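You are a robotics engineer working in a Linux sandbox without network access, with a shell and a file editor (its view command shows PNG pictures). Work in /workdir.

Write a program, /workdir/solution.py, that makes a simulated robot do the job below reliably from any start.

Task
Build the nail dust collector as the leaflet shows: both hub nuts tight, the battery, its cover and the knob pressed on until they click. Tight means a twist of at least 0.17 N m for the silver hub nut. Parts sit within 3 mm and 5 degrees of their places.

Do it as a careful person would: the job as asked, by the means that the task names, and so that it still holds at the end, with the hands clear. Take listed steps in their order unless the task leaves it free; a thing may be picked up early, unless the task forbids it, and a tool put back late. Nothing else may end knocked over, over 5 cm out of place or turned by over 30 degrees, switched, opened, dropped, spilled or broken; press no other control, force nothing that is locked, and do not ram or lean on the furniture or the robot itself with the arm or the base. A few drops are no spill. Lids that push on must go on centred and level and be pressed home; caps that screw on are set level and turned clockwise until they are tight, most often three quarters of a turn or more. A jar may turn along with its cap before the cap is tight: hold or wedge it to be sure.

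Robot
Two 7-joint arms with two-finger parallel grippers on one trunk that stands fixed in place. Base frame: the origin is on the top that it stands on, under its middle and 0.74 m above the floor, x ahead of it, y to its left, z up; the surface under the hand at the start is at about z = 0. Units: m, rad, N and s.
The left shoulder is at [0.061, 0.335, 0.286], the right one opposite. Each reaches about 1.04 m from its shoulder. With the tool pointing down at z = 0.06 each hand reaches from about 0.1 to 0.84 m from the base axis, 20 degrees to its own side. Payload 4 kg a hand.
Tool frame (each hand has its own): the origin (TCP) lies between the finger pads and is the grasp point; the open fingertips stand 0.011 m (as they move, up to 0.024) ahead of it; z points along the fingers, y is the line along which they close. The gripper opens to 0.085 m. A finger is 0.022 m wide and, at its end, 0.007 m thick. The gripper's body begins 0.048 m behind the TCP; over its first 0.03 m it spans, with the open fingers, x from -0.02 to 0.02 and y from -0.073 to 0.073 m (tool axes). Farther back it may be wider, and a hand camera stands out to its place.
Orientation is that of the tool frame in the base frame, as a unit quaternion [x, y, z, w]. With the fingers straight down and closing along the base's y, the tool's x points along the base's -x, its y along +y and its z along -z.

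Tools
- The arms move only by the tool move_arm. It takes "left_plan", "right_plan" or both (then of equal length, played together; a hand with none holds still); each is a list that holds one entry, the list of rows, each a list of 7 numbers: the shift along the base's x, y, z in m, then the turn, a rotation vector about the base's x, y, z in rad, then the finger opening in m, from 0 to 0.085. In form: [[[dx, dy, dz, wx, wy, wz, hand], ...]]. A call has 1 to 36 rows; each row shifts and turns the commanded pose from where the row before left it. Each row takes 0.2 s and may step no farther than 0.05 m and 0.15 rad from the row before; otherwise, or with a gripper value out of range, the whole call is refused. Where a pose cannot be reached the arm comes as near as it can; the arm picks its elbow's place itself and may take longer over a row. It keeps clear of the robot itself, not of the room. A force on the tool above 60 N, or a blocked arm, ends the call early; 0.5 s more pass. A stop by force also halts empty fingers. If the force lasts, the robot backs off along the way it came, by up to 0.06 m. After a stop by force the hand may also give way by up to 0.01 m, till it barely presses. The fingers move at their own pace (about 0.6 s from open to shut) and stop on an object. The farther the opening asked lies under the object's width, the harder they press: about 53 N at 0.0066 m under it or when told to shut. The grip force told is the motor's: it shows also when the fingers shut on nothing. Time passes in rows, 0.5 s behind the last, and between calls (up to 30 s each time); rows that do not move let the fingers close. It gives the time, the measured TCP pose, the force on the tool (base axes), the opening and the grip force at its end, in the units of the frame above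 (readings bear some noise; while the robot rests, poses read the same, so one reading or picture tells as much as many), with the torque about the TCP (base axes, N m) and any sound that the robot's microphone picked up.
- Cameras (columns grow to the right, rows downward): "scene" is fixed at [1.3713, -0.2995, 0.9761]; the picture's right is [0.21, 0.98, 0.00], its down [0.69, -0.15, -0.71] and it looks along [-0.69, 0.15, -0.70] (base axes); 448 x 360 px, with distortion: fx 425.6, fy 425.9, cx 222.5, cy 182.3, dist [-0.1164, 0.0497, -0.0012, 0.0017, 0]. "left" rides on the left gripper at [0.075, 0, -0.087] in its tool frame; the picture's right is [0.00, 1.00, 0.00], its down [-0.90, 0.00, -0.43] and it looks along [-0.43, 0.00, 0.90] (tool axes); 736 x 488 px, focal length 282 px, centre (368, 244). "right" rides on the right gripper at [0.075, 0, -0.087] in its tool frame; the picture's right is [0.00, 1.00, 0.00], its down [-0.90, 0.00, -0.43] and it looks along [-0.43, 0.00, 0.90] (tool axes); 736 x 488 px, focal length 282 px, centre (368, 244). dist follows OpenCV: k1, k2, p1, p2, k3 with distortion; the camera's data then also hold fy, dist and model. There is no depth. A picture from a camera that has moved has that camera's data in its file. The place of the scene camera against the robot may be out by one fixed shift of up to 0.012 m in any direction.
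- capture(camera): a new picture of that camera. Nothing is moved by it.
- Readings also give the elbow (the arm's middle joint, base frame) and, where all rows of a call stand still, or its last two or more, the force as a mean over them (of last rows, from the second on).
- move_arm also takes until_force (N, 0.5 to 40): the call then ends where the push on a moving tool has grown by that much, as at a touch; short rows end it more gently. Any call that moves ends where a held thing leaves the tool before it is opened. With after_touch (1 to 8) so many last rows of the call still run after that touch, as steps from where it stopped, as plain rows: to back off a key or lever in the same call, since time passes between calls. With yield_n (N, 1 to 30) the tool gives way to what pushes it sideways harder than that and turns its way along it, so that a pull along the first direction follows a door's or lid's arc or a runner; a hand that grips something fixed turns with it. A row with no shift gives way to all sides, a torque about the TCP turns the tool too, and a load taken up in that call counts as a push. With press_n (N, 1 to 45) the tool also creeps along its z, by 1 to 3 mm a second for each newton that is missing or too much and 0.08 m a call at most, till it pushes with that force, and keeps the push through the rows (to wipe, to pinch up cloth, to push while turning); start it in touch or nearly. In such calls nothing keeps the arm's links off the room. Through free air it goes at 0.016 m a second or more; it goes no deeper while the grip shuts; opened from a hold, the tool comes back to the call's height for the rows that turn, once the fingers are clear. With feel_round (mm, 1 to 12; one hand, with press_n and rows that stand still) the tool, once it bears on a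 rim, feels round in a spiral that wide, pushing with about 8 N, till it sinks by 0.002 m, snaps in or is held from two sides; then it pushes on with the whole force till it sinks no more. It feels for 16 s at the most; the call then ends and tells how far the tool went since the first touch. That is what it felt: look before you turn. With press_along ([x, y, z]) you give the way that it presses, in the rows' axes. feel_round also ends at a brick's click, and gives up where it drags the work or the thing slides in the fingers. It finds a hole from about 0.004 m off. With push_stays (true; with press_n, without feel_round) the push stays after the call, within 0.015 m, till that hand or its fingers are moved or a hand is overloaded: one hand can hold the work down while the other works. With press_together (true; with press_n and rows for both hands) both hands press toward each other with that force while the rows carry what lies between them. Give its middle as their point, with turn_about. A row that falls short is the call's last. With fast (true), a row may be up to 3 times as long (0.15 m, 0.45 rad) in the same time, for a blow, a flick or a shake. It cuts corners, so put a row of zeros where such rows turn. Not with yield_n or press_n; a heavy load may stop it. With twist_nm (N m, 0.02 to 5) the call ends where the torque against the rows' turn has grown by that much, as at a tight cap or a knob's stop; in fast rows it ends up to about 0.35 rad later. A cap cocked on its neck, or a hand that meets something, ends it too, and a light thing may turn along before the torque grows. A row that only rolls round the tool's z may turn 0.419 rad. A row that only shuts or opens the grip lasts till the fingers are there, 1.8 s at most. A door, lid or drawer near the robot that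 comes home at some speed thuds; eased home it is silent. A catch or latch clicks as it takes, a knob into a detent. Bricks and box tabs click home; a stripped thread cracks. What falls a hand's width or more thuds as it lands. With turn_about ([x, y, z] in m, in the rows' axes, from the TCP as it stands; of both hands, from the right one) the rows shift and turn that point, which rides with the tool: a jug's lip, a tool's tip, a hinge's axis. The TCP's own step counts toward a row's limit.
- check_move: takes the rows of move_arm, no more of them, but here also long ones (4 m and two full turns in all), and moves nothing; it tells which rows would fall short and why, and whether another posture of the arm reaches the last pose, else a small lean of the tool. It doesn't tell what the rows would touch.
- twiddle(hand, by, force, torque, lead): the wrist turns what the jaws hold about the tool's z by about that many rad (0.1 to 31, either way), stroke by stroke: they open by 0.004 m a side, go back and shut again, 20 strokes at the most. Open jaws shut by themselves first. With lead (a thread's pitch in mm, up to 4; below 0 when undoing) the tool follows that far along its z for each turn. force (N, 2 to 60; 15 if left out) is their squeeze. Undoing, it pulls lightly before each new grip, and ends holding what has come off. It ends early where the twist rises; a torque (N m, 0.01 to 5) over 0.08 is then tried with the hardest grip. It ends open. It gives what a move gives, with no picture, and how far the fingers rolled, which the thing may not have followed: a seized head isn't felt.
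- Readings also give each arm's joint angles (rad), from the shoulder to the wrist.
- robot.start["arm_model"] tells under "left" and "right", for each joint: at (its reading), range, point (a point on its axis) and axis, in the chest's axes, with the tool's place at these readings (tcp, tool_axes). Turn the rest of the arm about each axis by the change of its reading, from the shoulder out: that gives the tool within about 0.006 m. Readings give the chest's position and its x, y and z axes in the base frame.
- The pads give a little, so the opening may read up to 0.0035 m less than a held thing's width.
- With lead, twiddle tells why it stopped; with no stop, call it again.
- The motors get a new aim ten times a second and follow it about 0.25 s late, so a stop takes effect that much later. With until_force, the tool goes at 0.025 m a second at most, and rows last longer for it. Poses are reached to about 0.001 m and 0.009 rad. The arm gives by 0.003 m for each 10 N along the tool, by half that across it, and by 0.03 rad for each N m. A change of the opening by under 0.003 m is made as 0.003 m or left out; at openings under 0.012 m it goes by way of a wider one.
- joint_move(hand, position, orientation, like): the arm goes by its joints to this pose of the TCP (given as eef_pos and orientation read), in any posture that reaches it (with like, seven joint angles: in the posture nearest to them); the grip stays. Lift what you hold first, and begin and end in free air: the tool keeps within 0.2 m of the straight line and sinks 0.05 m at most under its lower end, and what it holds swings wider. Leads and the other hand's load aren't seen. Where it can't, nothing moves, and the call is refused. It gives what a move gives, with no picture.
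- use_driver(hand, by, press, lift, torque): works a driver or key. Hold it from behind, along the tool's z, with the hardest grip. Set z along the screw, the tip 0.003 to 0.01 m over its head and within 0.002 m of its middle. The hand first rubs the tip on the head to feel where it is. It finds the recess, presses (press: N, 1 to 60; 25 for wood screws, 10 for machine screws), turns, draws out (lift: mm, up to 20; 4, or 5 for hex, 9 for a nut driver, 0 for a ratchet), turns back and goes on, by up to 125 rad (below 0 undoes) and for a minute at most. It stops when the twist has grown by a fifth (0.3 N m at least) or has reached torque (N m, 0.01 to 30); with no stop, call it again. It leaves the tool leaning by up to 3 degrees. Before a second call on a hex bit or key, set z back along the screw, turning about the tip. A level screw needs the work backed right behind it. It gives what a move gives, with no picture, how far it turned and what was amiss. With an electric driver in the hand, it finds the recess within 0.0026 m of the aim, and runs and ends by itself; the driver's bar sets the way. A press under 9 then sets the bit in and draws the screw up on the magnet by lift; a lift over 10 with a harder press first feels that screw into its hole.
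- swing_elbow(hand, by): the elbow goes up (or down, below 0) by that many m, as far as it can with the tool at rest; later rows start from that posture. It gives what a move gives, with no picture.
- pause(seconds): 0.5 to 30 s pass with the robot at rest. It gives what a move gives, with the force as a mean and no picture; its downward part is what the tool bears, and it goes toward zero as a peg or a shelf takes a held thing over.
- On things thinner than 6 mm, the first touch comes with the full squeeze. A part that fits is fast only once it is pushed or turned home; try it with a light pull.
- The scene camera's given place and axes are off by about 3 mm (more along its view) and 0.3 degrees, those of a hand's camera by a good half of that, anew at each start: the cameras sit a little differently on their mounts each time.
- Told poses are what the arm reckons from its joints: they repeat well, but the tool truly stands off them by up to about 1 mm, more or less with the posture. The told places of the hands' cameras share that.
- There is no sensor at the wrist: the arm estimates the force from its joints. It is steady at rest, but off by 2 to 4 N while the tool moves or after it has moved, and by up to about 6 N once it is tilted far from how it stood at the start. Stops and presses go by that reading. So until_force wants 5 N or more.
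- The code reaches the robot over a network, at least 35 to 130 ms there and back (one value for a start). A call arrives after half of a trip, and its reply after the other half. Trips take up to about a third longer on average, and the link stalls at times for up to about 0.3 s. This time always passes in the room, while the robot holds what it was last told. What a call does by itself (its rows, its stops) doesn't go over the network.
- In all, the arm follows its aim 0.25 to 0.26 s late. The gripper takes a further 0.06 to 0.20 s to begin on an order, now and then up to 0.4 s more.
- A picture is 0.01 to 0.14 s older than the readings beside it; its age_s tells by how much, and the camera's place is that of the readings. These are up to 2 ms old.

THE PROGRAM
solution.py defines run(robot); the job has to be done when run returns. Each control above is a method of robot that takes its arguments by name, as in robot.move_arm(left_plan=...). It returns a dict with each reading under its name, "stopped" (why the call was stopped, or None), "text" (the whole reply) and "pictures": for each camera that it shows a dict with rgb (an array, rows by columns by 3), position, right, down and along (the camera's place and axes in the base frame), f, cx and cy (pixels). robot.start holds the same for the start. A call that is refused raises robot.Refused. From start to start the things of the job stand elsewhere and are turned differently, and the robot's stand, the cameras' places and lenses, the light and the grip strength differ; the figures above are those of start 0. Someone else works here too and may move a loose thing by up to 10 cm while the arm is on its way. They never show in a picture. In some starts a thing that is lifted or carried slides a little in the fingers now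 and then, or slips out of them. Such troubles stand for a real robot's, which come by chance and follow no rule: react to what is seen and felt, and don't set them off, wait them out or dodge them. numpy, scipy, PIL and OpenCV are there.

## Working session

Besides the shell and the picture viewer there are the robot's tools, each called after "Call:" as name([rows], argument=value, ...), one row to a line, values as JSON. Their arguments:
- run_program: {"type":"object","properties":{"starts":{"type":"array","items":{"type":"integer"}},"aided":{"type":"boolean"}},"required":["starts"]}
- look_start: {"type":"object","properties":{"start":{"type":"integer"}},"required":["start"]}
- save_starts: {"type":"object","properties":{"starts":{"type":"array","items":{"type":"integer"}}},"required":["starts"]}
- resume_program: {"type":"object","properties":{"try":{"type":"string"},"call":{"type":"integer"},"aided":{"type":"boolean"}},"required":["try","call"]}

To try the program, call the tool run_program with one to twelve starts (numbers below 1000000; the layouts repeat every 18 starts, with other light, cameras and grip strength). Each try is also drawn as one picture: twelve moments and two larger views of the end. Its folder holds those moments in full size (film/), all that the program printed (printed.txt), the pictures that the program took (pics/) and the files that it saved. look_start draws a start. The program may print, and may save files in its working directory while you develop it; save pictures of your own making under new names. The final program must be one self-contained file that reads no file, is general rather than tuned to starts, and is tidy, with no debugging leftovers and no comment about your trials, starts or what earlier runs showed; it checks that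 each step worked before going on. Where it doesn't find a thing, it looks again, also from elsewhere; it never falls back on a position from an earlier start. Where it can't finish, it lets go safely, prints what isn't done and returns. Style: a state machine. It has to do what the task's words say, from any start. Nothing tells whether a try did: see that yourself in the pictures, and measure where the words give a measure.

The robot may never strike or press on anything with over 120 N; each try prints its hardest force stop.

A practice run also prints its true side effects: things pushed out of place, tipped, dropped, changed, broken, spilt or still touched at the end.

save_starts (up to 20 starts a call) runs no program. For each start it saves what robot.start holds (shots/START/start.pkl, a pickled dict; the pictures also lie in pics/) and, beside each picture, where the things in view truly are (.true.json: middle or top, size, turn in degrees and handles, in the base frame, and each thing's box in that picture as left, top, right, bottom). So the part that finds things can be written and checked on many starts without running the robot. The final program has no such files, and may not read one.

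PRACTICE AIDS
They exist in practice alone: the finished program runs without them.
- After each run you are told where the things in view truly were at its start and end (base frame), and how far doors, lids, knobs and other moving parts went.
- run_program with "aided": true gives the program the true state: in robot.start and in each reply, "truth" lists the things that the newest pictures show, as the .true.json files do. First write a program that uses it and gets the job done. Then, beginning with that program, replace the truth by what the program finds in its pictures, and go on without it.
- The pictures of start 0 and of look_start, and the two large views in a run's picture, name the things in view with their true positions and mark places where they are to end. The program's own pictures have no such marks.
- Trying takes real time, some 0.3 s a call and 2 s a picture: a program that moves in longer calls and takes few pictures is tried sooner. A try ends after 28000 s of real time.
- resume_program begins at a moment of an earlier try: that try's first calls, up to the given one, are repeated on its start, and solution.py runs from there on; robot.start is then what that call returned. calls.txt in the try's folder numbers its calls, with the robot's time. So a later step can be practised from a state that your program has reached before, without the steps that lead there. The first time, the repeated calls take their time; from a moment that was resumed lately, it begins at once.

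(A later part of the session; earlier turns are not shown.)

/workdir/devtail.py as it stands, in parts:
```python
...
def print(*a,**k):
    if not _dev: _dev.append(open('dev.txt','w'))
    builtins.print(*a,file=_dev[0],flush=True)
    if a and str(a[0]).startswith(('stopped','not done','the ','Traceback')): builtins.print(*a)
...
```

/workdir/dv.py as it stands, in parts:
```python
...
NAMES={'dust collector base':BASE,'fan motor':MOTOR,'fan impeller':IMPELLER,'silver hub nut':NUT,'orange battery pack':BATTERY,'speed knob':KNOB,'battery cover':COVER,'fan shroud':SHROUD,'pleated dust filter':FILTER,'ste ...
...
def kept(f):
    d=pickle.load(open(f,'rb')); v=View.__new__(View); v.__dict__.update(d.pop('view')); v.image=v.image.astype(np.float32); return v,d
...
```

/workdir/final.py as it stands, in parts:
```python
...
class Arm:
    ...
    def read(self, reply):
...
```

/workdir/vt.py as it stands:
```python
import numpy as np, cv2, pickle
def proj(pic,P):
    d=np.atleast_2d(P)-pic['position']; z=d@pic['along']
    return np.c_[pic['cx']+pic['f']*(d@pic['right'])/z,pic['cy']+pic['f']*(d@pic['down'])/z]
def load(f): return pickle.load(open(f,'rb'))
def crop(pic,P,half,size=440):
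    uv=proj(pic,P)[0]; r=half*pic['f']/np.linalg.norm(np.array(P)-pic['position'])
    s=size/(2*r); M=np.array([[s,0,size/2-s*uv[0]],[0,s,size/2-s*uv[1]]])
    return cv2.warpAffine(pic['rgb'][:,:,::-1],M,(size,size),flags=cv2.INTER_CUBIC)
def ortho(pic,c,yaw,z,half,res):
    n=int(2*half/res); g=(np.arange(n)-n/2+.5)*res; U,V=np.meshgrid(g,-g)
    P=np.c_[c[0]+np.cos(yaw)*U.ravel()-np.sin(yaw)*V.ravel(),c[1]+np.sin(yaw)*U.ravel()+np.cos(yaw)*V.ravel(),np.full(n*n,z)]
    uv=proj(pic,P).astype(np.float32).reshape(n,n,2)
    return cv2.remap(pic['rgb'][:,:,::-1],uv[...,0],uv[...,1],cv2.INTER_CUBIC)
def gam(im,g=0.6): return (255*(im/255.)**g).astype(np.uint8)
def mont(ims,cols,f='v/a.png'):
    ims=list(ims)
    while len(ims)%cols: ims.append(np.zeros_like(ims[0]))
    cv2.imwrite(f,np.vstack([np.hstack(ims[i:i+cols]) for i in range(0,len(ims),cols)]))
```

```bash
cd /workdir; cat src/job.py
```

```text
# ---------------------------------------------------------------- the job

SAFE_HEIGHT = 0.40
NUT_TORQUE = 0.3
VISITS = 16
ROUND_THE_BASE = [(-0.22, -0.06, 0), (0.0, -0.14, 0), (0.23, -0.06, 0)]
FARTHER_OUT = [(-0.36, -0.06, 0), (-0.16, -0.26, 0), (0.16, -0.26, 0), (0.38, -0.06, 0), (0.0, 0.0, 0)]


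class Stuck(Exception):
    """The job can't go on."""


class Job:
    """A state machine: each state is a method that returns the next one.

    Things are pairs of a shape and its pose. A held part's pose is kept in the tool's frame.
    """

    def __init__(self, robot):
        self.robot = robot
        self.arms = [Arm(robot, side) for side in ("left", "right")]
        self.first_views = [arm.view_of(robot.start) for arm in self.arms]
        self.arm = self.board = self.base = self.part = self.grasp = self.held = self.bias = self.last_seen = None
        self.assembly, self.loose = BASE, []
        self.done, self.visits = 0, Counter()

    def run(self, state):
        while state:
            self.visits[state.__name__] += 1
            try:
                if self.visits[state.__name__] > VISITS:
                    raise Stuck(f"too many tries to {state.__name__.replace('_', ' ')}")
                state = state()
            except (Stuck, self.robot.Refused) as trouble:
                return self.give_up(trouble)

    @property
    def step(self):
        return STEPS[self.done]

    def things(self, but=None):
        return [(self.assembly, self.base)] + [thing for thing in self.loose if thing is not but]

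    def forget(self, part):
        self.loose = [thing for thing in self.loose if thing is not part]
        self.last_seen = part[1][:3, 3]

    # ------------------------------------------------------------ getting about

    def travel(self, goal):
        """Take the empty hand to a pose, passing over everything."""
        arm = self.arm
        height = max(pose[2, 3] + shape.top for shape, pose in self.things()) + 0.045
        if arm.tool[2, 3] < height - 2 * MM:
            arm.move(at_height(arm.tool, height), 0.015)
        if arm.move(at_height(goal, max(height, goal[2, 3]))) and goal[2, 3] < height:
            arm.lower(goal, 8)

    def haul(self, goal):
        """Take the held part to above a pose of the tool; tells whether it is still held."""
        arm = self.arm
        height, via = plan_carry(arm, self.step.shape, self.held, goal, self.board, self.things())
        if arm.tool[2, 3] > height - 2 * MM or arm.move(at_height(arm.tool, height), 0.015):
            arm.move(at_height(goal, max(height, goal[2, 3])), 0.025, via)
        return self.is_holding()

    def look_at(self, point, distance, rolls):
        """Views of a point from a distance, or from farther off where things stand in the way."""
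        views = []
        for roll in rolls:
            for goal in (self.arm.vantage(point, distance + more, roll) for more in (0, 0.03, 0.06, 0.09)):
                if goal is not None and headroom(apply(goal, gripper_points(OPEN)), self.things()) > 0.015:
                    self.travel(goal)
                    views.append(self.arm.look())
                    break
        return views

    def rise(self, arm):
        """Lift a hand over everything on the table, drawing it in where the arm is stretched."""
        arm.slide(max(0.0, 0.25 - arm.tool[2, 3]) * UP)
        outward = (arm.tool[:3, 3] - arm.shoulder) * (1, 1, 0)
        outward *= np.clip(np.linalg.norm(outward), 0.3, 0.5) / np.linalg.norm(outward)
        arm.move(frame(arm.shoulder * (1, 1, 0) + outward + SAFE_HEIGHT * UP, arm.tool[:3, :3]))

    # ------------------------------------------------------------ finding the base and the parts

    def sweep(self):
        yield self.first_views
        for arm in self.arms:
            self.rise(arm)
        for reach, side in ((0.45, 0.15), (0.6, 0.3), (0.3, 0.35)):
            for arm in self.arms:
                arm.take_posture(arm.upright((reach, -side * arm.sense, SAFE_HEIGHT)))
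            yield [arm.look() for arm in self.arms]

    def find_base(self):
        for views in self.sweep():
            found = [entry for view in views for entry in detect([view], BASE, BOARD_TOP, 0.45)]
            rating, self.base = max(found, key=lambda entry: entry[0], default=(0, None))
            if rating > LIKELY:
                return self.take_position
        raise Stuck("the base is nowhere to be seen")

    def take_position(self):
        """The arm nearer to the base does the work; the other one keeps out of its way."""
        self.first_views = []
        self.arm, idle = sorted(self.arms, key=lambda arm: np.linalg.norm(self.base[:3, 3] - arm.shoulder))
        for arm in (idle, self.arm):
            self.rise(arm)
        idle.take_posture(idle.upright((0.33, -0.5 * idle.sense, SAFE_HEIGHT)))
        self.arm.take_posture(self.arm.upright(self.base[:3, 3] * (1, 1, 0) + 0.33 * UP))
        return self.calibrate

    def calibrate(self):
        """Look at the base from all round, which gives both its pose and the camera's place on the hand."""
        views = [self.arm.look()]
        found = detect(views, BASE, BOARD_TOP, 0.2)
        if not found:
            return self.find_base
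        self.base = found[0][1]
        for distance, roll in ((0.22, 1.7), (0.16, 0.6), (0.22, -0.6), (0.16, -1.7)):
            views += self.look_at(apply(self.base, BASE.top * UP), distance, [roll])
        turns = [fit(views, BASE, self.base @ level(0, 0, 0, k * np.pi / 2), reach=10) for k in range(4)]
        self.base, _ = fit(views, BASE, max(turns, key=lambda entry: entry[1])[0], reach=10,
                           mount_slack=[0.4 * MM] * 3 + [0.04 * DEG] * 3)
        ratings = confirm(views, BASE, self.base, ())
        if len(ratings) < 3 or min(ratings) < LIKELY or np.mean(ratings) < SURE:
            return self.find_base
        self.arm.mount, self.board = views[0].mount, self.base
        return self.survey

    def track_base(self, view, load):
        """Follow the base, which may creep or be moved; tells whether it was seen."""
        pose, support = fit([view], self.assembly, self.base, others=self.loose + [load], reach=4)
        if support < SURE:
            support, pose = next(iter(detect([view], self.assembly, BOARD_TOP, 0.2)), (0, None))
        if support >= SURE:
            self.base = pose
        return support >= SURE

    def missing(self):
        return Counter(step.shape for step in STEPS[self.done:]) - Counter(shape for shape, _ in self.loose)

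    def recheck(self, views):
        """Drop the parts that the views show to be gone from their places; tells whether all are there."""
        gone = [part for part in self.loose if max(confirm(views, *part, self.things(but=part)), default=1) < 0.4]
        for part in gone:
            self.forget(part)
        return not gone

    def is_wanted(self, shape, pose):
        """The leaflet stands behind the board, and its drawings look much like the parts."""
        behind = (inverse(self.board) @ pose)[1, 3] > 0.16
        afloat = headroom(apply(pose, shape.footprint), self.things(), 5 * MM) > 6 * MM
        return shape in self.missing() and not (behind or afloat or overlaps(shape, pose, self.things()))

    def take_stock(self, views):
        """Add the missing parts that the views show, the large ones first since they hide the small.

        What isn't plain to see gets a close look, and so do strays, which may have come to rest anywhere.
        """
        strays, doubts = len(self.missing()) < 4, []
        for shape in sorted(self.missing(), key=lambda shape: -shape.radius * shape.top):
            found = [entry for floor in (FLOORS if strays else [BOARD_TOP])
                     for entry in detect(views, shape, floor, 0.2, self.things())]
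            for rating, pose in sorted(found, key=lambda entry: -entry[0]):
                if rating > PLAIN and not strays and self.is_wanted(shape, pose):
                    self.loose.append((shape, pose))
                else:
                    doubts.append((rating, shape, pose))
        examined = []
        for _, shape, pose in sorted(doubts, key=lambda entry: -entry[0]):
            again = any(shape is other and gap_between(pose, place) < 10 * MM for other, place in examined)
            if self.is_wanted(shape, pose) and not again and len(examined) < 5:
                examined.append((shape, pose))
                close = self.look_at(apply(pose, shape.height * UP), 0.2, (1.3, 0, -1.3))
                rating, pose = pin_down(close, shape, pose, self.things())
                if rating > SURE and self.is_wanted(shape, pose):
                    self.loose.append((shape, pose))

    def survey(self):
        """Look for the missing parts: where one was last seen, then round the base, then farther out."""
        self.arm.opening = OPEN
        rounds = [apply(self.board, ROUND_THE_BASE), apply(self.board, FARTHER_OUT)]
        if self.last_seen is not None:
            rounds.insert(0, [self.last_seen * (1, 1, 0)])
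        roll = 0.5 + 0.3 * (self.visits["survey"] % 3)
        for points in rounds:
            views = [view for point in points for view in self.look_at(point, 0.29, (roll, -roll))]
            self.recheck(views)
            self.take_stock(views)
            if not self.missing():
                break
        if all(shape is not self.step.shape for shape, _ in self.loose):
            raise Stuck(f"the {self.step.shape.name} is nowhere to be seen")
        return self.approach

    # ------------------------------------------------------------ fetching a part

    def plan(self, part):
        (shape, pose), others = part, self.things(but=part)
        return (plan_grasp(self.arm, shape, pose, [self.step.place(self.base, pose, self.step.stop)], others)
                or plan_grasp(self.arm, shape, pose, free_places(self.arm, shape, self.board, others), others, True))

    def hover(self, pose):
        return pose @ self.grasp.tool @ frame(-0.06 * UP)

    def approach(self):
        """Hover over the next part and see exactly where it lies."""
        arm, shape = self.arm, self.step.shape
        plans = [(part, self.plan(part)) for part in self.loose if part[0] is shape]
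        plans = [(part, grasp) for part, grasp in plans if grasp]
        if not plans:
            if shape in self.missing():
                return self.survey
            raise Stuck(f"there is no way to grasp the {shape.name}")
        part, self.grasp = min(plans, key=lambda plan: plan[1].cost + 5 * gap_between(plan[0][1], self.base))
        arm.opening = self.grasp.ajar
        self.travel(self.hover(part[1]))
        view = arm.look()
        self.forget(part)
        pose = fit([view], *part, others=self.things(), reach=6)[0]
        rating = rate(view, shape, pose, self.things())
        for rival, place in detect([view], shape, BOARD_TOP, 0.12, self.things())[:1]:
            if rival > max(rating, LIKELY):
                self.last_seen = place[:3, 3]
                return self.survey
        if rating < LIKELY:
            return self.survey
        self.part = (shape, pose)
        self.loose.append(self.part)
        if not self.recheck([view]):
            return self.survey
        return self.pick if is_near(pose, part[1], 5 * MM, 5 * DEG) else self.approach

    def pick(self):
        """Grip the part, and see how it sits in the fingers while it still rests on the board."""
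        arm, (shape, pose) = self.arm, self.part
        goal = pose @ self.grasp.tool
        arm.move(self.hover(pose))
        if arm.lower(goal, 8) < 2.5 * MM:
            arm.settle(goal, 0.8 * MM)
            arm.grip(self.grasp.width - 7 * MM)
            view, others = arm.look(), self.things(but=self.part)
            resting, support = fit([view], shape, pose, others=others, reach=4)
            if self.is_holding() and support > LIKELY and gap_between(resting, pose) < 4 * MM:
                self.forget(self.part)
                self.held = inverse(view.tool) @ resting
                self.bias = inverse(fit_held(view, shape, self.held)[0]) @ self.held
                return self.set_down if self.grasp.makeshift else self.carry
            arm.grip(self.grasp.ajar)
        arm.move(self.hover(pose), 0.02)
        return self.approach

    def is_holding(self):
        return abs(self.arm.width - self.grasp.width) < 2.5 * MM

    def track_held(self, view):
        """Follow the part in the fingers; tells whether it was seen there."""
        held, support = find_held(view, self.step.shape, self.held @ inverse(self.bias))
        if support > LIKELY:
            self.held = held @ self.bias
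        return support > LIKELY

    def tool_at(self, height):
        """The tool's pose that holds the part level over its seat."""
        return self.step.place(self.base, self.arm.tool @ self.held, height) @ inverse(self.held)

    def carry(self):
        return self.align if self.haul(self.tool_at(self.step.entry + HOVER)) else self.recover

    def recover(self):
        """The part has left the fingers; over its seat it may have dropped right in."""
        print(f"the {self.step.shape.name} slipped out")
        over_seat = gap_between(self.tool_at(0), self.arm.tool) < 15 * MM
        self.last_seen, self.held = self.arm.tool[:3, 3], None
        self.arm.slide(0.05 * UP)
        return self.inspect if over_seat else self.survey

    def set_down(self):
        """Stand the part on a free place of the board."""
        arm = self.arm
        places = free_places(arm, self.step.shape, self.board, self.things()) or [self.part[1]]
        goal = min((place @ inverse(self.held) for place in places),
                   key=lambda goal: strain(arm, goal, self.grasp.ajar, self.things()))
        if not self.haul(shifted(goal, HOVER * UP)):
            return self.recover
        arm.lower(goal, 8, 0.003, beyond=2 * MM)
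        self.last_seen = arm.tool[:3, 3]
        self.let_go()
        return self.survey

    def let_go(self):
        self.held = None
        self.arm.grip(self.grasp.ajar)
        self.arm.slide(0.04 * UP)

    # ------------------------------------------------------------ fitting a part

    def align(self):
        """See the part and its seat in one picture, and bring the one over the other."""
        arm = self.arm
        view = arm.look()
        if not self.is_holding():
            return self.recover
        if not self.track_held(view):
            return self.set_down
        if not self.track_base(view, (self.step.shape, view.tool @ self.held)):
            arm.move(at_height(arm.tool, min(arm.tool[2, 3] + 0.05, 0.25)))
            return self.align
        goal = self.tool_at(self.step.entry + HOVER)
        if gap_between(goal, arm.tool) > 10 * MM:
            return self.carry
        if is_near(goal, arm.tool, 8 * MM, 2 * DEG):
            return self.insert
        arm.move(at_height(goal, max(goal[2, 3], arm.tool[2, 3])), 0.01)
        arm.lower(goal, 8)
        return self.align

    def insert(self):
        arm, step = self.arm, self.step
        arm.settle(self.tool_at(step.entry + 2.5 * MM), 0.35 * MM)
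        goal = at_height(arm.tool, self.tool_at(step.stop)[2, 3])
        engaged = min(5 * MM, 0.55 * (step.entry - step.stop))
        short = arm.lower(goal, step.push, 0.002, beyond=0 if step.finish == "sink" else 6 * MM)
        if short > engaged and self.visits["insert"] > 1 and self.is_holding():
            arm.play([STILL] * 5, press_n=10, feel_round=min(self.visits["insert"], 4), press_along=[0, 0, -1])
            short = arm.lower(goal, step.push, 0.002)
        if not self.is_holding():
            return self.recover
        if short > engaged:
            arm.move(at_height(arm.tool, self.tool_at(step.entry + HOVER)[2, 3]), 0.01)
            return self.align if self.visits["insert"] % 3 else self.set_down
        self.let_go()
        return self.inspect

    def is_seated(self, view):
        step = self.step
        self.track_base(view, (step.shape, step.place(self.base, self.part[1], step.stop)))
        for height in (step.stop, step.seat[2]) if step.finish else [step.seat[2]]:
            seat = step.place(self.base, self.part[1], height)
            pose = fit([view], step.shape, seat, SEATED, self.things(), reach=3)[0]
            if rate(view, step.shape, pose, self.things()) > LIKELY and is_near(pose, seat, 3 * MM, 5 * DEG):
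                return True
        return False

    def inspect(self):
        """See that the part has gone onto its seat, if need be from several sides."""
        step, self.arm.opening = self.step, OPEN
        top = apply(self.base, step.seat + step.shape.height * UP)
        if any(self.is_seated(view) for roll in (0, 1.3, -1.3) for view in self.look_at(top, 0.19, [roll])):
            return {"screw": self.screw, "click": self.press, "sink": self.press, None: self.tick_off}[step.finish]
        self.last_seen = top
        return self.survey

    def over_seat(self, height, gap=0.0):
        """Bring the fingertips to a gap above a height over the seat; gives the pose without the gap."""
        arm = self.arm
        goal = arm.upright(apply(self.base, np.r_[self.step.seat[:2], height + fingertip_lead(arm.opening)]))
        arm.move(at_height(goal, max(arm.tool[2, 3], goal[2, 3] + gap)), 0.01)
        arm.lower(shifted(goal, gap * UP), 8)
        arm.settle(at_height(goal, arm.tool[2, 3]), 0.7 * MM)
        return goal

    def touch_top(self):
        """Feel with the shut fingertips how far the part stands above its home."""
        step = self.step
        self.arm.grip(0)
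        goal = self.over_seat(step.seat[2] + step.shape.top, step.stop - step.seat[2] + 5 * MM)
        return self.arm.lower(goal, 6, 0.002, beyond=5 * MM)

    def press(self):
        """Push harder bit by bit, giving way sideways so that the base stays put, until the part clicks."""
        arm, clicks = self.arm, self.step.finish == "click"
        if self.touch_top() < -3.5 * MM:
            return self.inspect
        for _ in range(20):
            if (clicks and "snap" in arm.sounds) or arm.force[2] > (52 if clicks else 12):
                break
            arm.play([np.r_[0.12 * MM * arm.force[:2], -2 * MM, 0, 0, 0], STILL, STILL])
        arm.slide((0.35 * MM * max(arm.force[2], 0) + 8 * MM) * UP, 0.01)
        home = self.touch_top() < 3 * MM
        arm.slide(0.03 * UP)
        if home and (not clicks or "snap" in arm.sounds):
            return self.tick_off
        if self.visits["press"] >= 4:
            raise Stuck(f"the {self.step.shape.name} doesn't go home")
        return self.inspect

    def turn_nut(self, by):
        """Take the nut afresh and turn it; tells how far it went and whether it came up tight."""
        arm = self.arm
        arm.grip(self.grasp.ajar)
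        self.over_seat(self.step.seat[2] + 2.5 * MM)
        reply = arm.read(self.robot.twiddle(hand=arm.side, by=by, force=15, torque=NUT_TORQUE, lead=int(np.sign(by))))
        return abs(reply["fingers rolled"]), "torque asked for" in str(reply["stopped"])

    def screw(self):
        """Run the nut down. It is tight when it resists the torque again at once, and stands at its home."""
        rolled, tight = self.turn_nut(13.0)
        if not tight or rolled > 0.45:
            return self.screw
        self.arm.slide(0.02 * UP)
        home = self.touch_top() < 2.5 * MM
        self.arm.slide(0.02 * UP)
        if home:
            return self.tick_off
        self.turn_nut(-13.0)
        return self.screw

    def tick_off(self):
        step = self.step
        print(f"step {self.done + 1}: {step.shape.name} fitted")
        self.assembly = self.assembly.with_part(step.shape, step.seat, step.weight)
        self.done, self.visits, self.arm.sounds = self.done + 1, Counter(), ""
        return self.approach if self.done < len(STEPS) else self.withdraw

    # ------------------------------------------------------------ ending

    def withdraw(self):
        self.rise(self.arm)
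        print("the dust collector is built")

    def give_up(self, trouble):
        print(f"stopped: {trouble}")
        print("not done:", ", ".join(step.shape.name for step in STEPS[self.done:]))
        if self.arm is None:
            return
        try:
            if self.held is not None:
                self.set_down()
            self.rise(self.arm)
        except self.robot.Refused as refusal:
            print(f"the hand couldn't be drawn back: {refusal}")


def run(robot):
    job = Job(robot)
    job.run(job.find_base)
```

```bash
cd /workdir; cat devtail.py; cat dv.py; cat t9.py; cat rep.sh; cat slips.py; nproc; free -g
```

```text
# ================================================================ development tail
import pickle, time, os, traceback
np.set_printoptions(precision=2, suppress=True, linewidth=170)
SHAPES = {s.name: s for s in [BASE] + [st.shape for st in STEPS]}
def P(pose): return np.r_[pose[:3,3]/MM, np.degrees(yaw_of(pose)), np.degrees(tilt_of(pose))]
import builtins
_dev=[]
def print(*a,**k):
    if not _dev: _dev.append(open('dev.txt','w'))
    builtins.print(*a,file=_dev[0],flush=True)
    if a and str(a[0]).startswith(('stopped','not done','the ','Traceback')): builtins.print(*a)
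class Spy:
    def __init__(s, r, n=0): s.r=r; s.start=r.start; s.n=n; s.Refused=r.Refused; s.log=open('log.txt','w'); s.idle='none'; s.t=0
    def __getattr__(s, k):
        f=getattr(s.r,k)
        def g(**kw):
            s.n+=1
            s.log.write(f"--- {s.n} {k} { {a:(b if 'plan' not in a else (len(b[0]),np.round(np.sum(b[0],0)[:6],4).tolist(),round(b[0][-1][6],4))) for a,b in kw.items()} }\n")
            r=f(**kw); s.last=r; s.t=r.get('time_s',s.t)
            s.log.write('\n'.join(l for l in r['text'].split('\n') if not l.startswith((s.idle,'chest')) and 'elbow' not in l and 'allow' not in l)+'\n'); s.log.flush()
            for l in r['text'].split('\n'):
                if not l.startswith(('left','right','chest','time_s','taken','strokes','stops so far')) and 'changed by as much as was asked' not in l: print('      !',s.n,l[:170])
            return r
        return g
_depth=[0]
def _quiet(f):
    def g(*a,**k):
        _depth[0]+=1
        try: return f(*a,**k)
        finally: _depth[0]-=1
    return g
_fit,_detect,_look,_lower=fit,_quiet(detect),Arm.look,Arm.lower
def fit(views,shape,pose,*a,**k):
    p,s=_fit(views,shape,pose,*a,**k)
    if not _depth[0]: print('    fit',shape.name,round(s,2),P(inverse(pose)@p))
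    return p,s
_find_held=_quiet(find_held)
def find_held(view,shape,last):
    h,s=_find_held(view,shape,last); d=h@inverse(last); print('    held',round(s,2),'slid',(apply(d,PADS[:3,3])-PADS[:3,3])/MM,np.degrees(rotvec_of(d[:3,:3]))); return h,s
_pin=_quiet(pin_down)
def pin_down(views,shape,rough,others):
    r,p=_pin(views,shape,rough,others); print('    pin',shape.name,len(views),round(r,2),P(rough),P(p)); return r,p
_rate=rate
def rate(view,shape,pose,others=()):
    r=_rate(view,shape,pose,others)
    if not _depth[0]: print('    rate',shape.name,round(r,2))
    return r
_confirm=_quiet(confirm)
def confirm(views,shape,pose,others):
    r=_confirm(views,shape,pose,others)
    if not _depth[0] and r and min(r)<.6: print('    confirm',shape.name,np.array(r),P(pose))
    return r
def detect(views,shape,floor,*a,**k):
    t=time.time(); F=_detect(views,shape,floor,*a,**k)
    print('    detect',shape.name,floor,round(time.time()-t,1),'s',[(round(float(r),2),*np.round(P(p)[[0,1,3]]).astype(int).tolist()) for r,p in F[:4]]); return F
def look(self):
    v=_look(self); n=self.robot.n; print('    look',n)
    d=dict(v.__dict__); d['image']=v.image.astype(np.uint8)
    j=JOB[0]; pickle.dump(dict(view=d,state=STATE[0],done=j.done,base=j.base,held=j.held,bias=j.bias,part=j.part and (j.part[0].name,j.part[1]),loose=[(s.name,p) for s,p in j.loose],truth=self.robot.last.get('truth')),open(f'v{n:04d}.pkl','wb'))
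    return v
def lower(self,goal,*a,**k):
    r=_lower(self,goal,*a,**k); print('    lower',round(r/MM,1),self.force,(self.tool[:2,3]-goal[:2,3])/MM); return r
Arm.look,Arm.lower=look,lower
JOB,STATE=[None],[None]
def _save(j,name):
    d={k:v for k,v in j.__dict__.items() if k not in ('robot','arms','arm','assembly','loose','part','grasp','first_views')}
    d.update(arms=[{a:b for a,b in arm.__dict__.items() if a!='robot'} for arm in j.arms],arm=j.arm and j.arms.index(j.arm),loose=[(s.name,p) for s,p in j.loose],part=j.part and (j.part[0].name,j.part[1]),grasp=j.grasp and j.grasp.__dict__,state=name,n=j.robot.n)
    pickle.dump(d,open(f's{j.robot.n:04d}.pkl','wb'))
def _load(robot,f):
    d=pickle.load(open(f,'rb')); j=Job.__new__(Job); j.__dict__.update(d); j.robot=Spy(robot,d['n']); j.first_views=[]; j.arms=[]
    for a in d['arms']:
        arm=Arm.__new__(Arm); arm.__dict__.update(a); arm.robot=j.robot; j.arms.append(arm)
    j.arm=j.arms[d['arm']]; j.loose=[(SHAPES[n],p) for n,p in d['loose']]; j.assembly=BASE
    for st in STEPS[:j.done]: j.assembly=j.assembly.with_part(st.shape,st.seat,st.weight)
    if d['part']: j.part=next((t for t in j.loose if np.array_equal(t[1],d['part'][1])),(SHAPES[d['part'][0]],d['part'][1]))
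    if d['grasp']: j.grasp=Grasp.__new__(Grasp); j.grasp.__dict__.update(d['grasp'])
    return j,getattr(j,d['state'])
RESUME,UNTIL=None,99
def run(robot):
    T0=time.time()
    if RESUME: job,state=_load(robot,RESUME); job.visits[state.__name__]-=1
    else: job=Job(Spy(robot)); state=job.find_base
    JOB[0]=job
    def wrapped(state):
        def g():
            STATE[0]=state.__name__
            if job.arm: job.robot.idle='left' if job.arm.side=='right' else 'right'
            print(f'== {job.done} {state.__name__} call {job.robot.n} t {job.robot.t} real {time.time()-T0:.0f}',flush=True); _save(job,state.__name__)
            if job.done>=UNTIL: return None
            n=state(); return n and wrapped(n)
        g.__name__=state.__name__; return g
    try: job.run(wrapped(state))
    except Exception: print(traceback.format_exc())
    builtins.print('done',job.done,'real',round(time.time()-T0))
DROP={}
_rng=np.random.default_rng(); _dropped=set(); _carry=Job.carry; _play=Arm.play; _left=[None]
def play(self,steps,**k):
    if _left[0] is None or len(steps)<_left[0]:
        if _left[0] is not None: _left[0]-=len(steps)
        return _play(self,steps,**k)
    n,_left[0]=_left[0],None; wide=min(self.width+.008,OPEN)
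    rows=[[*map(float,s),float(self.opening if i<n-1 else wide)] for i,s in enumerate(steps[:n+2])]
    self.read(self.robot.move_arm(**{self.side+'_plan':[rows[:36]]})); self.opening=wide; _play(self,[STILL]*3); return False
def carry(self):
    sh=self.step.shape
    if self.done not in _dropped and _rng.random()<DROP.get(sh.name,DROP.get('',0)):
        goal=self.tool_at(self.step.entry+HOVER); h,via=plan_carry(self.arm,sh,self.held,goal,self.board,self.things())
        total=int((h-self.arm.tool[2,3])/.015+1)+len(self.arm.way_to(at_height(goal,self.arm.tool[2,3]),.025,[at_height(frame(c),self.arm.tool[2,3])[:3,3] for c in via]))-1
        _left[0]=int(_rng.integers(2,total+1)); print('    DROP',sh.name,_left[0],'of',total)
    _dropped.add(self.done); r=_carry(self); _left[0]=None
    if r.__name__=='recover': print('    LEFT',sh.name,P(inverse(self.base)@self.arm.tool@self.held))
    return r
Job.carry,Arm.play=carry,play
import pickle,glob,json
from vt import mont,gam
exec(open('src/geom.py').read()); exec(open('src/kit.py').read()); exec(open('src/vision.py').read()); exec(open('src/search.py').read())
np.set_printoptions(precision=2,suppress=True,linewidth=160)
_a=np.radians(25.48)
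MOUNT0=frame([0.075,0,-0.0875],np.array([[0,1,0],[-np.cos(_a),0,-np.sin(_a)],[-np.sin(_a),0,np.cos(_a)]]).T)
def oldview(f,off=(-1.35e-3,-.3e-3,.25e-3),mount=MOUNT0):
    d=pickle.load(open(f,'rb')); p=d['pic']
    Rc=Rotation.from_matrix(np.array([p['right'],p['down'],p['along']]).T).as_matrix()
    return View(p,frame(p['position']-off,Rc)@inverse(MOUNT0),mount,d['last']['right_gripper_width'])
def overlay(view,items,size=660,half=None,g=0.75,centre=None):
    pts=[]
    for shape,pose,*o in items:
        s=EdgeSearch(view,shape,pose,o[0] if o else (),3)
        if len(s.points): pts.append(s.pixels)
    allp=np.vstack(pts) if pts else np.array([[0,0],[736,488.]])
    ref=pts[0] if pts else allp
    lo,hi=ref.min(0),ref.max(0); c=(lo+hi)/2; r=(hi-lo).max()/2+12
    if half: r=half
    if centre is not None: c=np.array(centre,float)
    k=size/2/r; M=np.array([[k,0,size/2-k*c[0]],[0,k,size/2-k*c[1]]])
    im=gam(cv2.warpAffine(np.clip(view.image[:,:,::-1],0,255).astype(np.uint8),M,(size,size),flags=cv2.INTER_CUBIC),g)
    for p in allp@M[:,:2].T+M[:,2]: cv2.circle(im,(int(round(p[0]*16)),int(round(p[1]*16))),17,(0,0,255),-1,cv2.LINE_AA,4)
    return im
def orthov(view,pose,z,half,size=660,g=0.75,grid=5):
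    res=2*half/size; a=(np.arange(size)-size/2+.5)*res; U,V=np.meshgrid(a,-a)
    uv=view.project(apply(pose,np.c_[U.ravel(),V.ravel(),np.full(size*size,z)]))[0].reshape(size,size,2)
    im=gam(np.clip(view.sample(uv)[:,:,::-1],0,255).astype(np.uint8),g)
    for m in np.arange(-200,200,grid):
        x=int(round(size/2+m*MM/res-.5))
        if 0<=x<size:
            L=10 if m%(2*grid)==0 else 5
            cv2.line(im,(x,0),(x,L),(0,0,255)); cv2.line(im,(0,x),(L,x),(0,0,255))
            if L==10: cv2.putText(im,str(m),(x-8,22),0,.33,(0,0,255)); cv2.putText(im,str(-m),(12,x+3),0,.33,(0,0,255))
    return im
def newview(f,mount=MOUNT0,h='right'):
    d=pickle.load(open(f,'rb')); l=d['last']
    return View(d['pic'],frame(l[h+'_eef_pos'],Rotation.from_quat(l[h+'_orientation']).as_matrix()),mount,l[h+'_gripper_width'])
class S_: pass
def mk(outl,blocks,h,sp=2):
    s=S_(); P=[rounded_outline(*np.array(o[:6],float)*MM,sp*MM) for o in outl]
    s.points=np.vstack([p[0] for p in P]); s.tangents=np.vstack([p[1] for p in P]); s.weights=np.ones(len(s.points))
    s.ids=np.concatenate([np.full(len(p[0]),i) for i,p in enumerate(P)])
    s.blocks=np.array(blocks,float).reshape(-1,7)*MM; s.height=h*MM; s.outl=outl; return s
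def refine(views,poses,shape,free,spread=0.6):
    """per outline: solve cx,cy,w,d,z"""
    out=[]
    S=[EdgeSearch(v,shape,p,(),3) for v,p in zip(views,poses)]
    for j,o in enumerate(shape.outl):
        A=[];b=[];W=[]
        for s,p in zip(S,poses):
            if not len(s.points): continue
            miss,w,slope,local=s.match(p,spread); m=shape.ids[s.index]==j
            own=(slope@(s.view.camera[:3,:3].T@p[:3,:3]))[m]*MM; q=s.points[m]/MM-(o[0],o[1],0)
            if o[2]==o[3]==2*o[4]:
                A.append(np.c_[own[:,:2],(own[:,:2]*q[:,:2]).sum(1)/o[2],0*q[:,0],own[:,2]])
            else: A.append(np.c_[own[:,:2],own[:,0]*np.sign(q[:,0])/2,own[:,1]*np.sign(q[:,1])/2,own[:,2]])
            b.append(miss[m]);W.append(w[m])
        A=np.vstack(A);b=np.concatenate(b);W=np.concatenate(W)
        f=np.array([c in free[j] for c in 'xywdz']); A=A*f
        d=np.linalg.solve(A.T@(A*W[:,None])+np.eye(5),A.T@(W*b))
        n=list(o); circ=o[2]==o[3]==2*o[4]
        n[0]+=d[0];n[1]+=d[1];n[2]+=d[2];n[3]+=d[3];n[5]+=d[4]
        if circ: n[3]=n[2];n[4]=n[2]/2
        out.append((tuple(n),W.mean() if len(W) else 0,len(W)))
    return out
NAMES={'dust collector base':BASE,'fan motor':MOTOR,'fan impeller':IMPELLER,'silver hub nut':NUT,'orange battery pack':BATTERY,'speed knob':KNOB,'battery cover':COVER,'fan shroud':SHROUD,'pleated dust filter':FILTER,'steel grille':GRILLE,'wrist rest':REST}
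def startview(s,h):
    d=pickle.load(open(f'shots/{s}/start.pkl','rb'))
    return View(d['pictures'][h],frame(d[h+'_eef_pos'],Rotation.from_quat(d[h+'_orientation']).as_matrix()),MOUNT0,0.085)
def truth(s):
    T={}
    for c in ('scene','left','right'):
        for t in json.load(open(f'shots/{s}/pics/000_{c}.true.json'))['things']:
            if t['name'] in NAMES: T[t['name'],tuple(t['centre'])]=(NAMES[t['name']],level(*t['centre'][:2],.008,t['yaw']*DEG))
    return list(T.values())
exec(open('src/arm.py').read()); exec(open('src/plan.py').read())
def kept(f):
    d=pickle.load(open(f,'rb')); v=View.__new__(View); v.__dict__.update(d.pop('view')); v.image=v.image.astype(np.float32); return v,d
def P(pose): return np.r_[pose[:3,3]/MM,np.degrees(yaw_of(pose)),np.degrees(tilt_of(pose))]
def zoom(view,point,half,size=440,g=0.7):
    c=view.project(np.array([point]))[0][0]; k=size/2/half
    M=np.array([[k,0,size/2-k*c[0]],[0,k,size/2-k*c[1]]])
    return gam(cv2.warpAffine(np.clip(view.image[:,:,::-1],0,255).astype(np.uint8),M,(size,size),flags=cv2.INTER_CUBIC),g)
SH={s.name:s for s in NAMES.values()}
def assembly_at(n):
    a=BASE
    for st in STEPS[:n]: a=a.with_part(st.shape,st.seat,st.weight)
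    return a
def scene(d): return [(assembly_at(d['done']),d['base'])]+[(SH[n],p) for n,p in d['loose']]
exec(open('dv.py').read())
import sys
cases=[(25,(0.476,-0.125,0.056)),(26,(0.578,0.001,0.035)),(28,(0.385,-0.023,0.024)),(29,(0.558,-0.089,0.033)),(30,(0.574,-0.096,0.032)),(31,(0.727,0.116,0.068)),(32,(0.479,-0.267,0.014)),(33,(0.479,-0.036,0.053)),(35,(0.499,0.125,0.065)),(37,(0.493,-0.045,0.09)),(38,(0.568,0.133,0.04))]
ims=[]
for s,p in cases:
    fs=sorted(glob.glob(f'runs/016_start{s}/v*.pkl'))[-24:]; V=[kept(f)[0] for f in fs]
    v=min(V[::-1][:20],key=lambda v:np.linalg.norm(v.project(np.array([p]))[0][0]-(368,230))+600*np.linalg.norm(v.camera[:3,3]-p))
    dist=np.linalg.norm(v.camera[:3,3]-p); im=zoom(v,p,(0.13 if s in (31,37) else 0.07)*282/dist,330); cv2.putText(im,str(s),(5,20),0,.7,(0,0,255),2); ims.append(im)
mont(ims,4)
#!/bin/bash
# rep.sh NNN : unusual things in the tries of a run
for d in runs/$1_start*; do echo "## $d $(tail -1 $d/printed.txt)"
grep -E "^== " $d/dev.txt | awk '{k=$2; a[k]=a[k]" "$3} END{for(i=0;i<15;i++) {s=a[i]; t=s; sub(/^ find_base take_position calibrate survey/,"",t); if (t !~ /^ approach pick carry align( align)? insert inspect( press| screw screw screw screw)? tick_off$/ && t!=" withdraw" && t!="") print "  ",i,s}}'
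awk '/^== /{st=$2" "$3" "$5} /!/ && !/stops so far|rolled|torque asked|heard: snap$/{print "   ["st"]",$0} /held/ && /slid/{g=$0; gsub(/[\[\]]/," ",g); split(g,f," "); m=0; for(i=4;i<=9;i++){x=f[i]<0?-f[i]:f[i]; if(x>m)m=x}; if(m>1.2||f[2]<0.6) print "   ["st"]",$0} /fit /{g=$0; sub(/^ *fit [a-z ]+/,"",g); gsub(/[\[\]]/," ",g); split(g,f," "); if(f[1]<0.55||f[2]^2+f[3]^2>6.2) print "   ["st"]",$0}' $d/dev.txt | sed 's/  */ /g' | cut -c1-150
done
exec(open('dv.py').read())
import sys
for run in sorted(g for a in sys.argv[1:] for g in glob.glob(f'runs/{a}_start*')):
    S=[pickle.load(open(g,'rb')) for g in sorted(glob.glob(run+'/s[0-9]*.pkl'))]
    for i,s in enumerate(S):
        if s['state']=='recover':
            tool=s['arms'][s['arm']]['tool']; p=tool@s['held']; nxt=[t for t in S[i:] if t['state']=='carry']
            print(run[5:],s['part'][0],'left at',(p[:3,3]-s['part'][1][:3,3])/MM,'landed',nxt and P(inverse(s['part'][1])@nxt[0]['part'][1]))
2
               total        used        free      shared  buff/cache   available
Mem:               3           0           1           0           2           3
Swap:              0           0           0
```

```bash
cd /workdir; ls runs/ | tr '\n' ' '; ls runs/016_start25 | head -30; python slips.py 013 014 015
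```

```text
002_start1 003_start1 004_start1 005_start1 006_start1 007_start9 008_start0 009_start0 010_start0 011_start0 012_start1 012_start2 012_start4 013_start1 013_start2 013_start4 014_start10 014_start11 014_start12 014_start13 014_start14 014_start15 014_start3 014_start5 014_start6 014_start7 014_start8 014_start9 015_start10 015_start13 015_start16 015_start17 015_start18 015_start19 015_start20 015_start21 015_start24 015_start6 015_start7 015_start9 016_start25 016_start26 016_start28 016_start29 016_start30 016_start31 016_start32 016_start33 016_start35 016_start37 016_start38 016_start39 calls.txt
dev.txt
film
film.png
log.txt
pics
printed.txt
s0000.pkl
s0006.pkl
s0020.pkl
s0052.pkl
s0057.pkl
s0063.pkl
s0065.pkl
s0067.pkl
s0074.pkl
s0078.pkl
s0082.pkl
s0087.pkl
s0090.pkl
s0091.pkl
s0106.pkl
s0110.pkl
s0115.pkl
s0117.pkl
s0119.pkl
s0125.pkl
s0129.pkl
s0133.pkl
s0138.pkl
013_start2 motor left at [ 0.65 -0.69 49.5 ] landed [-7.54 -7.23  0.   -1.03  0.  ]
013_start2 filter left at [ 0.32  0.57 91.2 ] landed [ 1.48  0.55 -0.   -0.29  0.  ]
014_start12 impeller left at [ 2.8  -4.43 80.2 ] landed [ 0.06  0.34 -0.   -1.91  0.  ]
014_start12 filter left at [105.84 -75.72 112.5 ] landed [-80.76 -13.26   0.     0.14   0.  ]
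014_start15 hub nut left at [ 0.21  0.41 79.8 ] landed [ 4.63 -2.28 -0.    1.38  0.  ]
014_start5 impeller left at [-0.33  0.47 80.  ] landed [ 0.33 -0.66 -0.    5.9   0.  ]
014_start5 filter left at [-0.04  1.05 60.1 ] landed [-0.06 -0.43  0.    0.24  0.  ]
014_start7 motor left at [  9.65 -71.46  49.  ] landed [-15.44 -16.55   0.    -0.22   0.  ]
015_start18 battery left at [-10.83 -63.2   39.  ] landed [-24.61  37.36  26.    -0.23   0.  ]
015_start19 motor left at [-192.11   92.1    49.39] landed [63.11  6.42 -0.   52.08  0.  ]
015_start20 filter left at [111.01  17.96 112.2 ] landed [62.2   9.84  0.    0.13  0.  ]
015_start9 hub nut left at [-67.35  -8.47  80.5 ] landed [-32.36  -4.02  -0.     0.     0.  ]
015_start9 battery cover left at [-0.15 -1.05 47.8 ] landed [ 0.14 -0.13 -0.    0.42  0.  ]
015_start9 wrist rest left at [-93.09  21.23 126.5 ] landed []
```

View /workdir/start0/pics/000_scene.png

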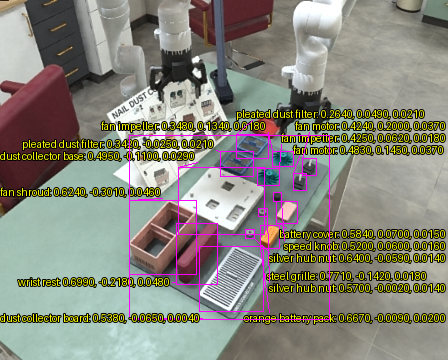

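```bash
cd /workdir; cp -r src src_old5; cat t7.py; python t9.py; python - <<'E'
exec(open('dv.py').read())
for s in (29,38,26):
    fs=sorted(glob.glob(f'runs/016_start{s}/v*.pkl'))
    for f in fs[::-1]:
        v,d=kept(f)
        T=[t for t in (d['truth'] or []) if ('nut' in t['name'] and s!=26) or ('motor' in t['name'] and s==26)]
        if len(T)==2: print(s,f,T); break
E
```

```text
exec(open('dv.py').read())
import collections,time
SEATED=np.array([0.25*MM,0.25*MM,0.01*MM,0.01*DEG,0.01*DEG,0.5*DEG])
R=collections.defaultdict(list)
for run in sorted(glob.glob('runs/01[34]_start*')):
    for f in sorted(glob.glob(run+'/v*.pkl')):
        v,d=kept(f)
        if d['state']!='inspect': continue
        for k,dz in ((0,0),(0,-.008),(0,-.014),(1,0)):
            n=d['done']+k
            if n>13: continue
            st=STEPS[n]; T=[(assembly_at(n),d['base'])]+scene(d)[1:]; best=(0,0)
            if dz: T=scene(d)[1:]
            for h in (st.stop,st.seat[2]) if not dz else (st.seat[2],):
                seat=st.place(d['base'],d['base'],h+dz); p=fit([v],st.shape,seat,SEATED,others=T,reach=3)[0]
                best=max(best,(rate(v,st.shape,p,T),gap_between(p,seat)/MM))
            R[st.shape.name,k,dz].append(best)
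for (n,k,dz),l in sorted(R.items()):
    A=np.array(l); print(n,'empty' if k else 'seated',dz,len(l),np.percentile(A[:,0],[0,10,50,100]),'' if k else np.percentile(A[:,1],[0,50,90,100]))
29 runs/016_start29/v0573.pkl [{'name': 'silver hub nut', 'centre': [0.515, -0.142, 0.072], 'size': [0.025, 0.024, 0.012], 'yaw': 118.0, 'tilt': 0, 'foot_top_z': [0.066, 0.078]}, {'name': 'silver hub nut', 'centre': [0.558, -0.089, 0.033], 'size': [0.025, 0.024, 0.012], 'yaw': 135.0, 'tilt': 125, 'foot_top_z': [0.02, 0.046]}]
38 runs/016_start38/v0513.pkl [{'name': 'silver hub nut', 'centre': [0.615, 0.113, 0.072], 'size': [0.025, 0.024, 0.012], 'yaw': 144.0, 'tilt': 0, 'foot_top_z': [0.066, 0.078]}, {'name': 'silver hub nut', 'centre': [0.568, 0.133, 0.04], 'size': [0.025, 0.024, 0.012], 'yaw': -176.0, 'tilt': 180, 'foot_top_z': [0.034, 0.046]}]
26 runs/016_start26/v0416.pkl [{'name': 'fan motor', 'centre': [0.578, 0.001, 0.035], 'size': [0.032, 0.032, 0.057], 'yaw': -177.0, 'tilt': 67, 'foot_top_z': [0.008, 0.062]}, {'name': 'fan motor', 'centre': [0.529, -0.144, 0.049], 'size': [0.032, 0.032, 0.057], 'yaw': 135.0, 'tilt': 0, 'foot_top_z': [0.02, 0.077]}]
```

View /workdir/v/a.png

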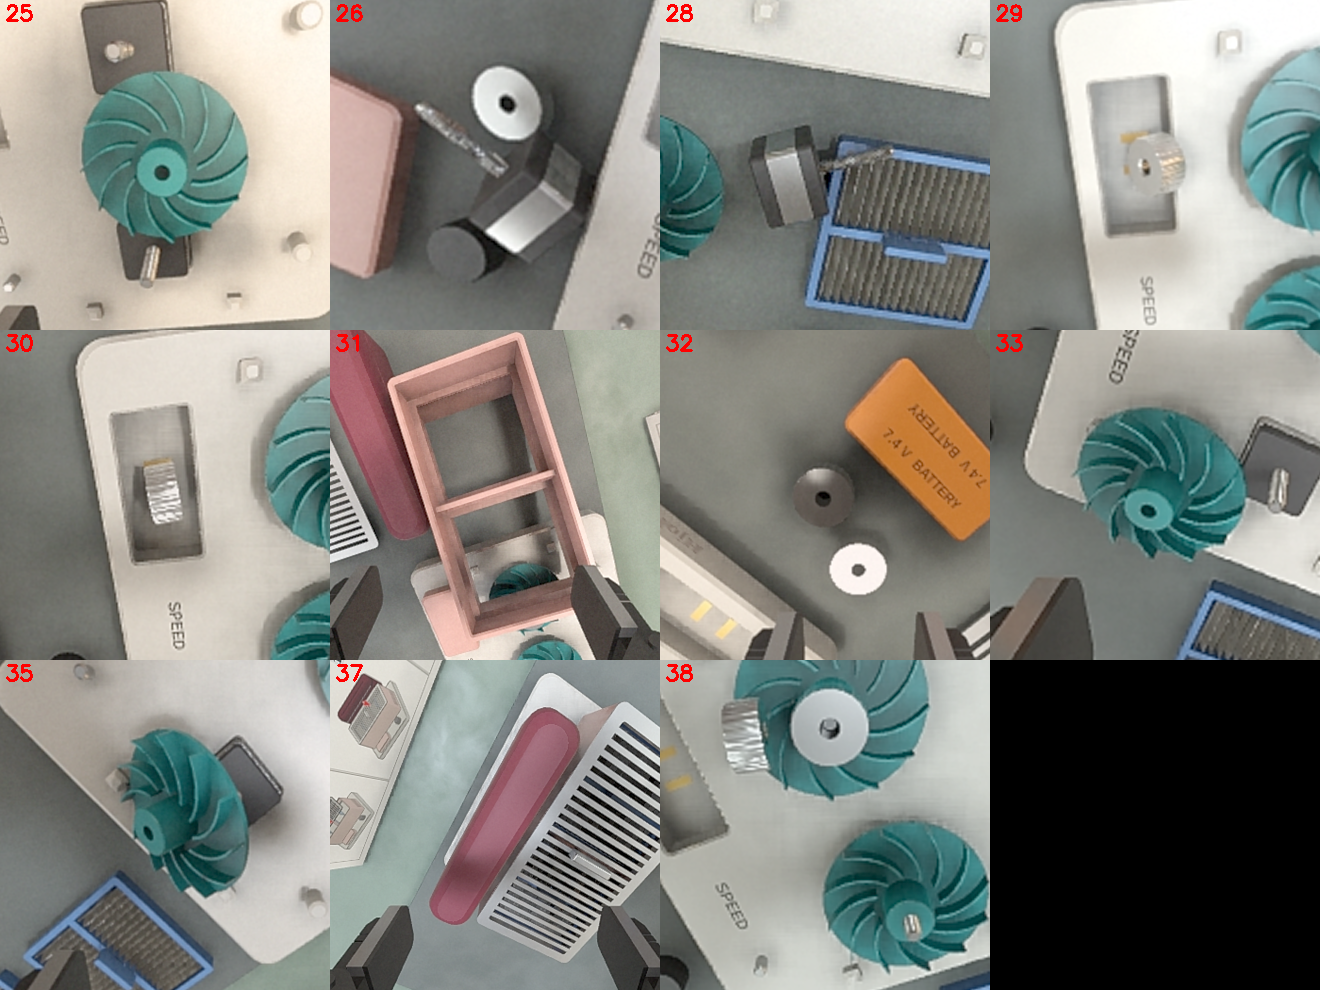

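```bash
cd /workdir; python - <<'E'
exec(open('dv.py').read())
for run in sorted(glob.glob('runs/016_start*')):
    seen={}
    for f in sorted(glob.glob(run+'/v*.pkl')):
        d=pickle.load(open(f,'rb'))
        for t in (d['truth'] or []):
            if t['name'] in NAMES and t.get('tilt',0)>8:
                seen.setdefault((t['name'],round(t['tilt']/10)*10),[]).append((f[-8:-4],d['state'],t['centre']))
    print(run)
    for k,l in seen.items(): print('   ',k,len(l),l[0],l[-1])
E
grep -h -E "DROP|LEFT" runs/016_start*/dev.txt | grep -E "nut"; grep -E "^==|detect|pin|DROP|LEFT" runs/016_start38/dev.txt | tail -30
```

```text
runs/016_start25
    ('fan impeller', 10) 172 ('0008', 'calibrate', [0.288, 0.163, 0.016]) ('0624', 'align', [0.481, -0.127, 0.051])
runs/016_start26
    ('fan motor', 50) 56 ('0055', 'survey', [0.551, 0.024, 0.04]) ('0226', 'pick', [0.551, 0.023, 0.04])
    ('fan motor', 70) 59 ('0230', 'align', [0.578, 0.001, 0.035]) ('0416', 'survey', [0.578, 0.001, 0.035])
runs/016_start28
    ('fan motor', 90) 63 ('0078', 'survey', [0.385, -0.023, 0.024]) ('0273', 'survey', [0.385, -0.023, 0.024])
runs/016_start29
    ('fan impeller', 10) 7 ('0101', 'survey', [0.458, -0.017, 0.05]) ('0122', 'pick', [0.458, -0.017, 0.05])
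    ('silver hub nut', 120) 109 ('0173', 'survey', [0.558, -0.089, 0.033]) ('0573', 'survey', [0.558, -0.089, 0.033])
runs/016_start30
    ('silver hub nut', 90) 88 ('0215', 'survey', [0.574, -0.096, 0.032]) ('0520', 'survey', [0.574, -0.096, 0.032])
runs/016_start31
    ('fan shroud', 20) 63 ('0576', 'survey', [0.727, 0.116, 0.068]) ('0762', 'survey', [0.727, 0.116, 0.068])
runs/016_start32
    ('fan impeller', 20) 7 ('0166', 'survey', [0.643, -0.181, 0.032]) ('0189', 'pick', [0.644, -0.181, 0.032])
runs/016_start33
    ('fan impeller', 10) 40 ('0129', 'survey', [0.479, -0.036, 0.053]) ('0256', 'survey', [0.479, -0.036, 0.053])
runs/016_start35
    ('fan impeller', 10) 49 ('0008', 'calibrate', [0.242, 0.176, 0.018]) ('0220', 'pick', [0.241, 0.175, 0.017])
    ('fan impeller', 20) 7 ('0174', 'survey', [0.441, 0.183, 0.032]) ('0196', 'pick', [0.441, 0.183, 0.032])
    ('fan impeller', 40) 21 ('0227', 'inspect', [0.499, 0.125, 0.065]) ('0287', 'survey', [0.499, 0.125, 0.065])
runs/016_start37
runs/016_start38
    ('silver hub nut', 90) 52 ('0254', 'inspect', [0.617, 0.142, 0.067]) ('0433', 'inspect', [0.619, 0.141, 0.067])
    ('silver hub nut', 180) 15 ('0464', 'survey', [0.625, 0.166, 0.04]) ('0513', 'survey', [0.568, 0.133, 0.04])
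runs/016_start39
    DROP hub nut 10 of 14
    LEFT hub nut [ -39.38  -39.45   80.01 -135.65    0.11]
    DROP hub nut 10 of 14
    LEFT hub nut [ -38.7   -39.62   80.91 -135.29    0.23]
    DROP hub nut 5 of 14
    LEFT hub nut [  -9.81 -137.61   79.59   -1.8     0.  ]
    DROP hub nut 14 of 14
    LEFT hub nut [-44.79   5.28  81.05 179.65   0.03]
    DROP hub nut 7 of 9
    LEFT hub nut [ 44.75   5.06  80.21 179.72   0.04]
== 4 pick call 417 t 659.7 real 741
== 4 carry call 422 t 666.9 real 750
== 4 align call 424 t 671.2 real 757
== 4 insert call 426 t 672.3 real 759
== 4 inspect call 430 t 679.0 real 768
== 4 screw call 433 t 682.1 real 771
== 4 screw call 439 t 751.9 real 912
== 4 screw call 444 t 815.9 real 1033
== 4 screw call 448 t 875.5 real 1154
== 4 tick_off call 460 t 902.3 real 1191
== 5 approach call 460 t 902.3 real 1191
== 5 survey call 460 t 902.3 real 1191
    detect hub nut 0.008 0.2 s []
    detect hub nut 0.034 0.3 s [(0.84, 626, 165, 0), (0.84, 626, 165, 0), (0.42, 635, 188, 0), (0.39, 614, 197, 0)]
    detect hub nut 0.0 0.2 s []
    pin hub nut 3 0.69 [625.64 165.2   34.     0.     0.  ] [625.31 165.19  34.    -0.     0.  ]
== 5 approach call 476 t 924.2 real 1206
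    detect hub nut 0.008 0.1 s []
== 5 pick call 480 t 929.0 real 1209
== 5 carry call 485 t 936.0 real 1219
    DROP hub nut 7 of 9
    LEFT hub nut [ 44.75   5.06  80.21 179.72   0.04]
== 5 recover call 488 t 940.4 real 1224
== 5 inspect call 489 t 941.6 real 1225
== 5 survey call 498 t 954.1 real 1233
    detect hub nut 0.008 0.3 s [(0.45, 546, -79, 0), (0.45, 655, -87, 0), (0.39, 431, -77, 0)]
    detect hub nut 0.034 0.3 s [(0.81, 567, 133, 0), (0.81, 568, 133, 0), (0.5, 449, -51, 0), (0.3, 594, 178, 0)]
    detect hub nut 0.0 0.3 s [(0.43, 657, -93, 0), (0.37, 410, -65, 0)]
    pin hub nut 3 0.61 [567.49 132.93  34.    -0.     0.  ] [568.15 132.85  34.    -0.     0.  ]
== 5 approach call 513 t 978.3 real 1249
```

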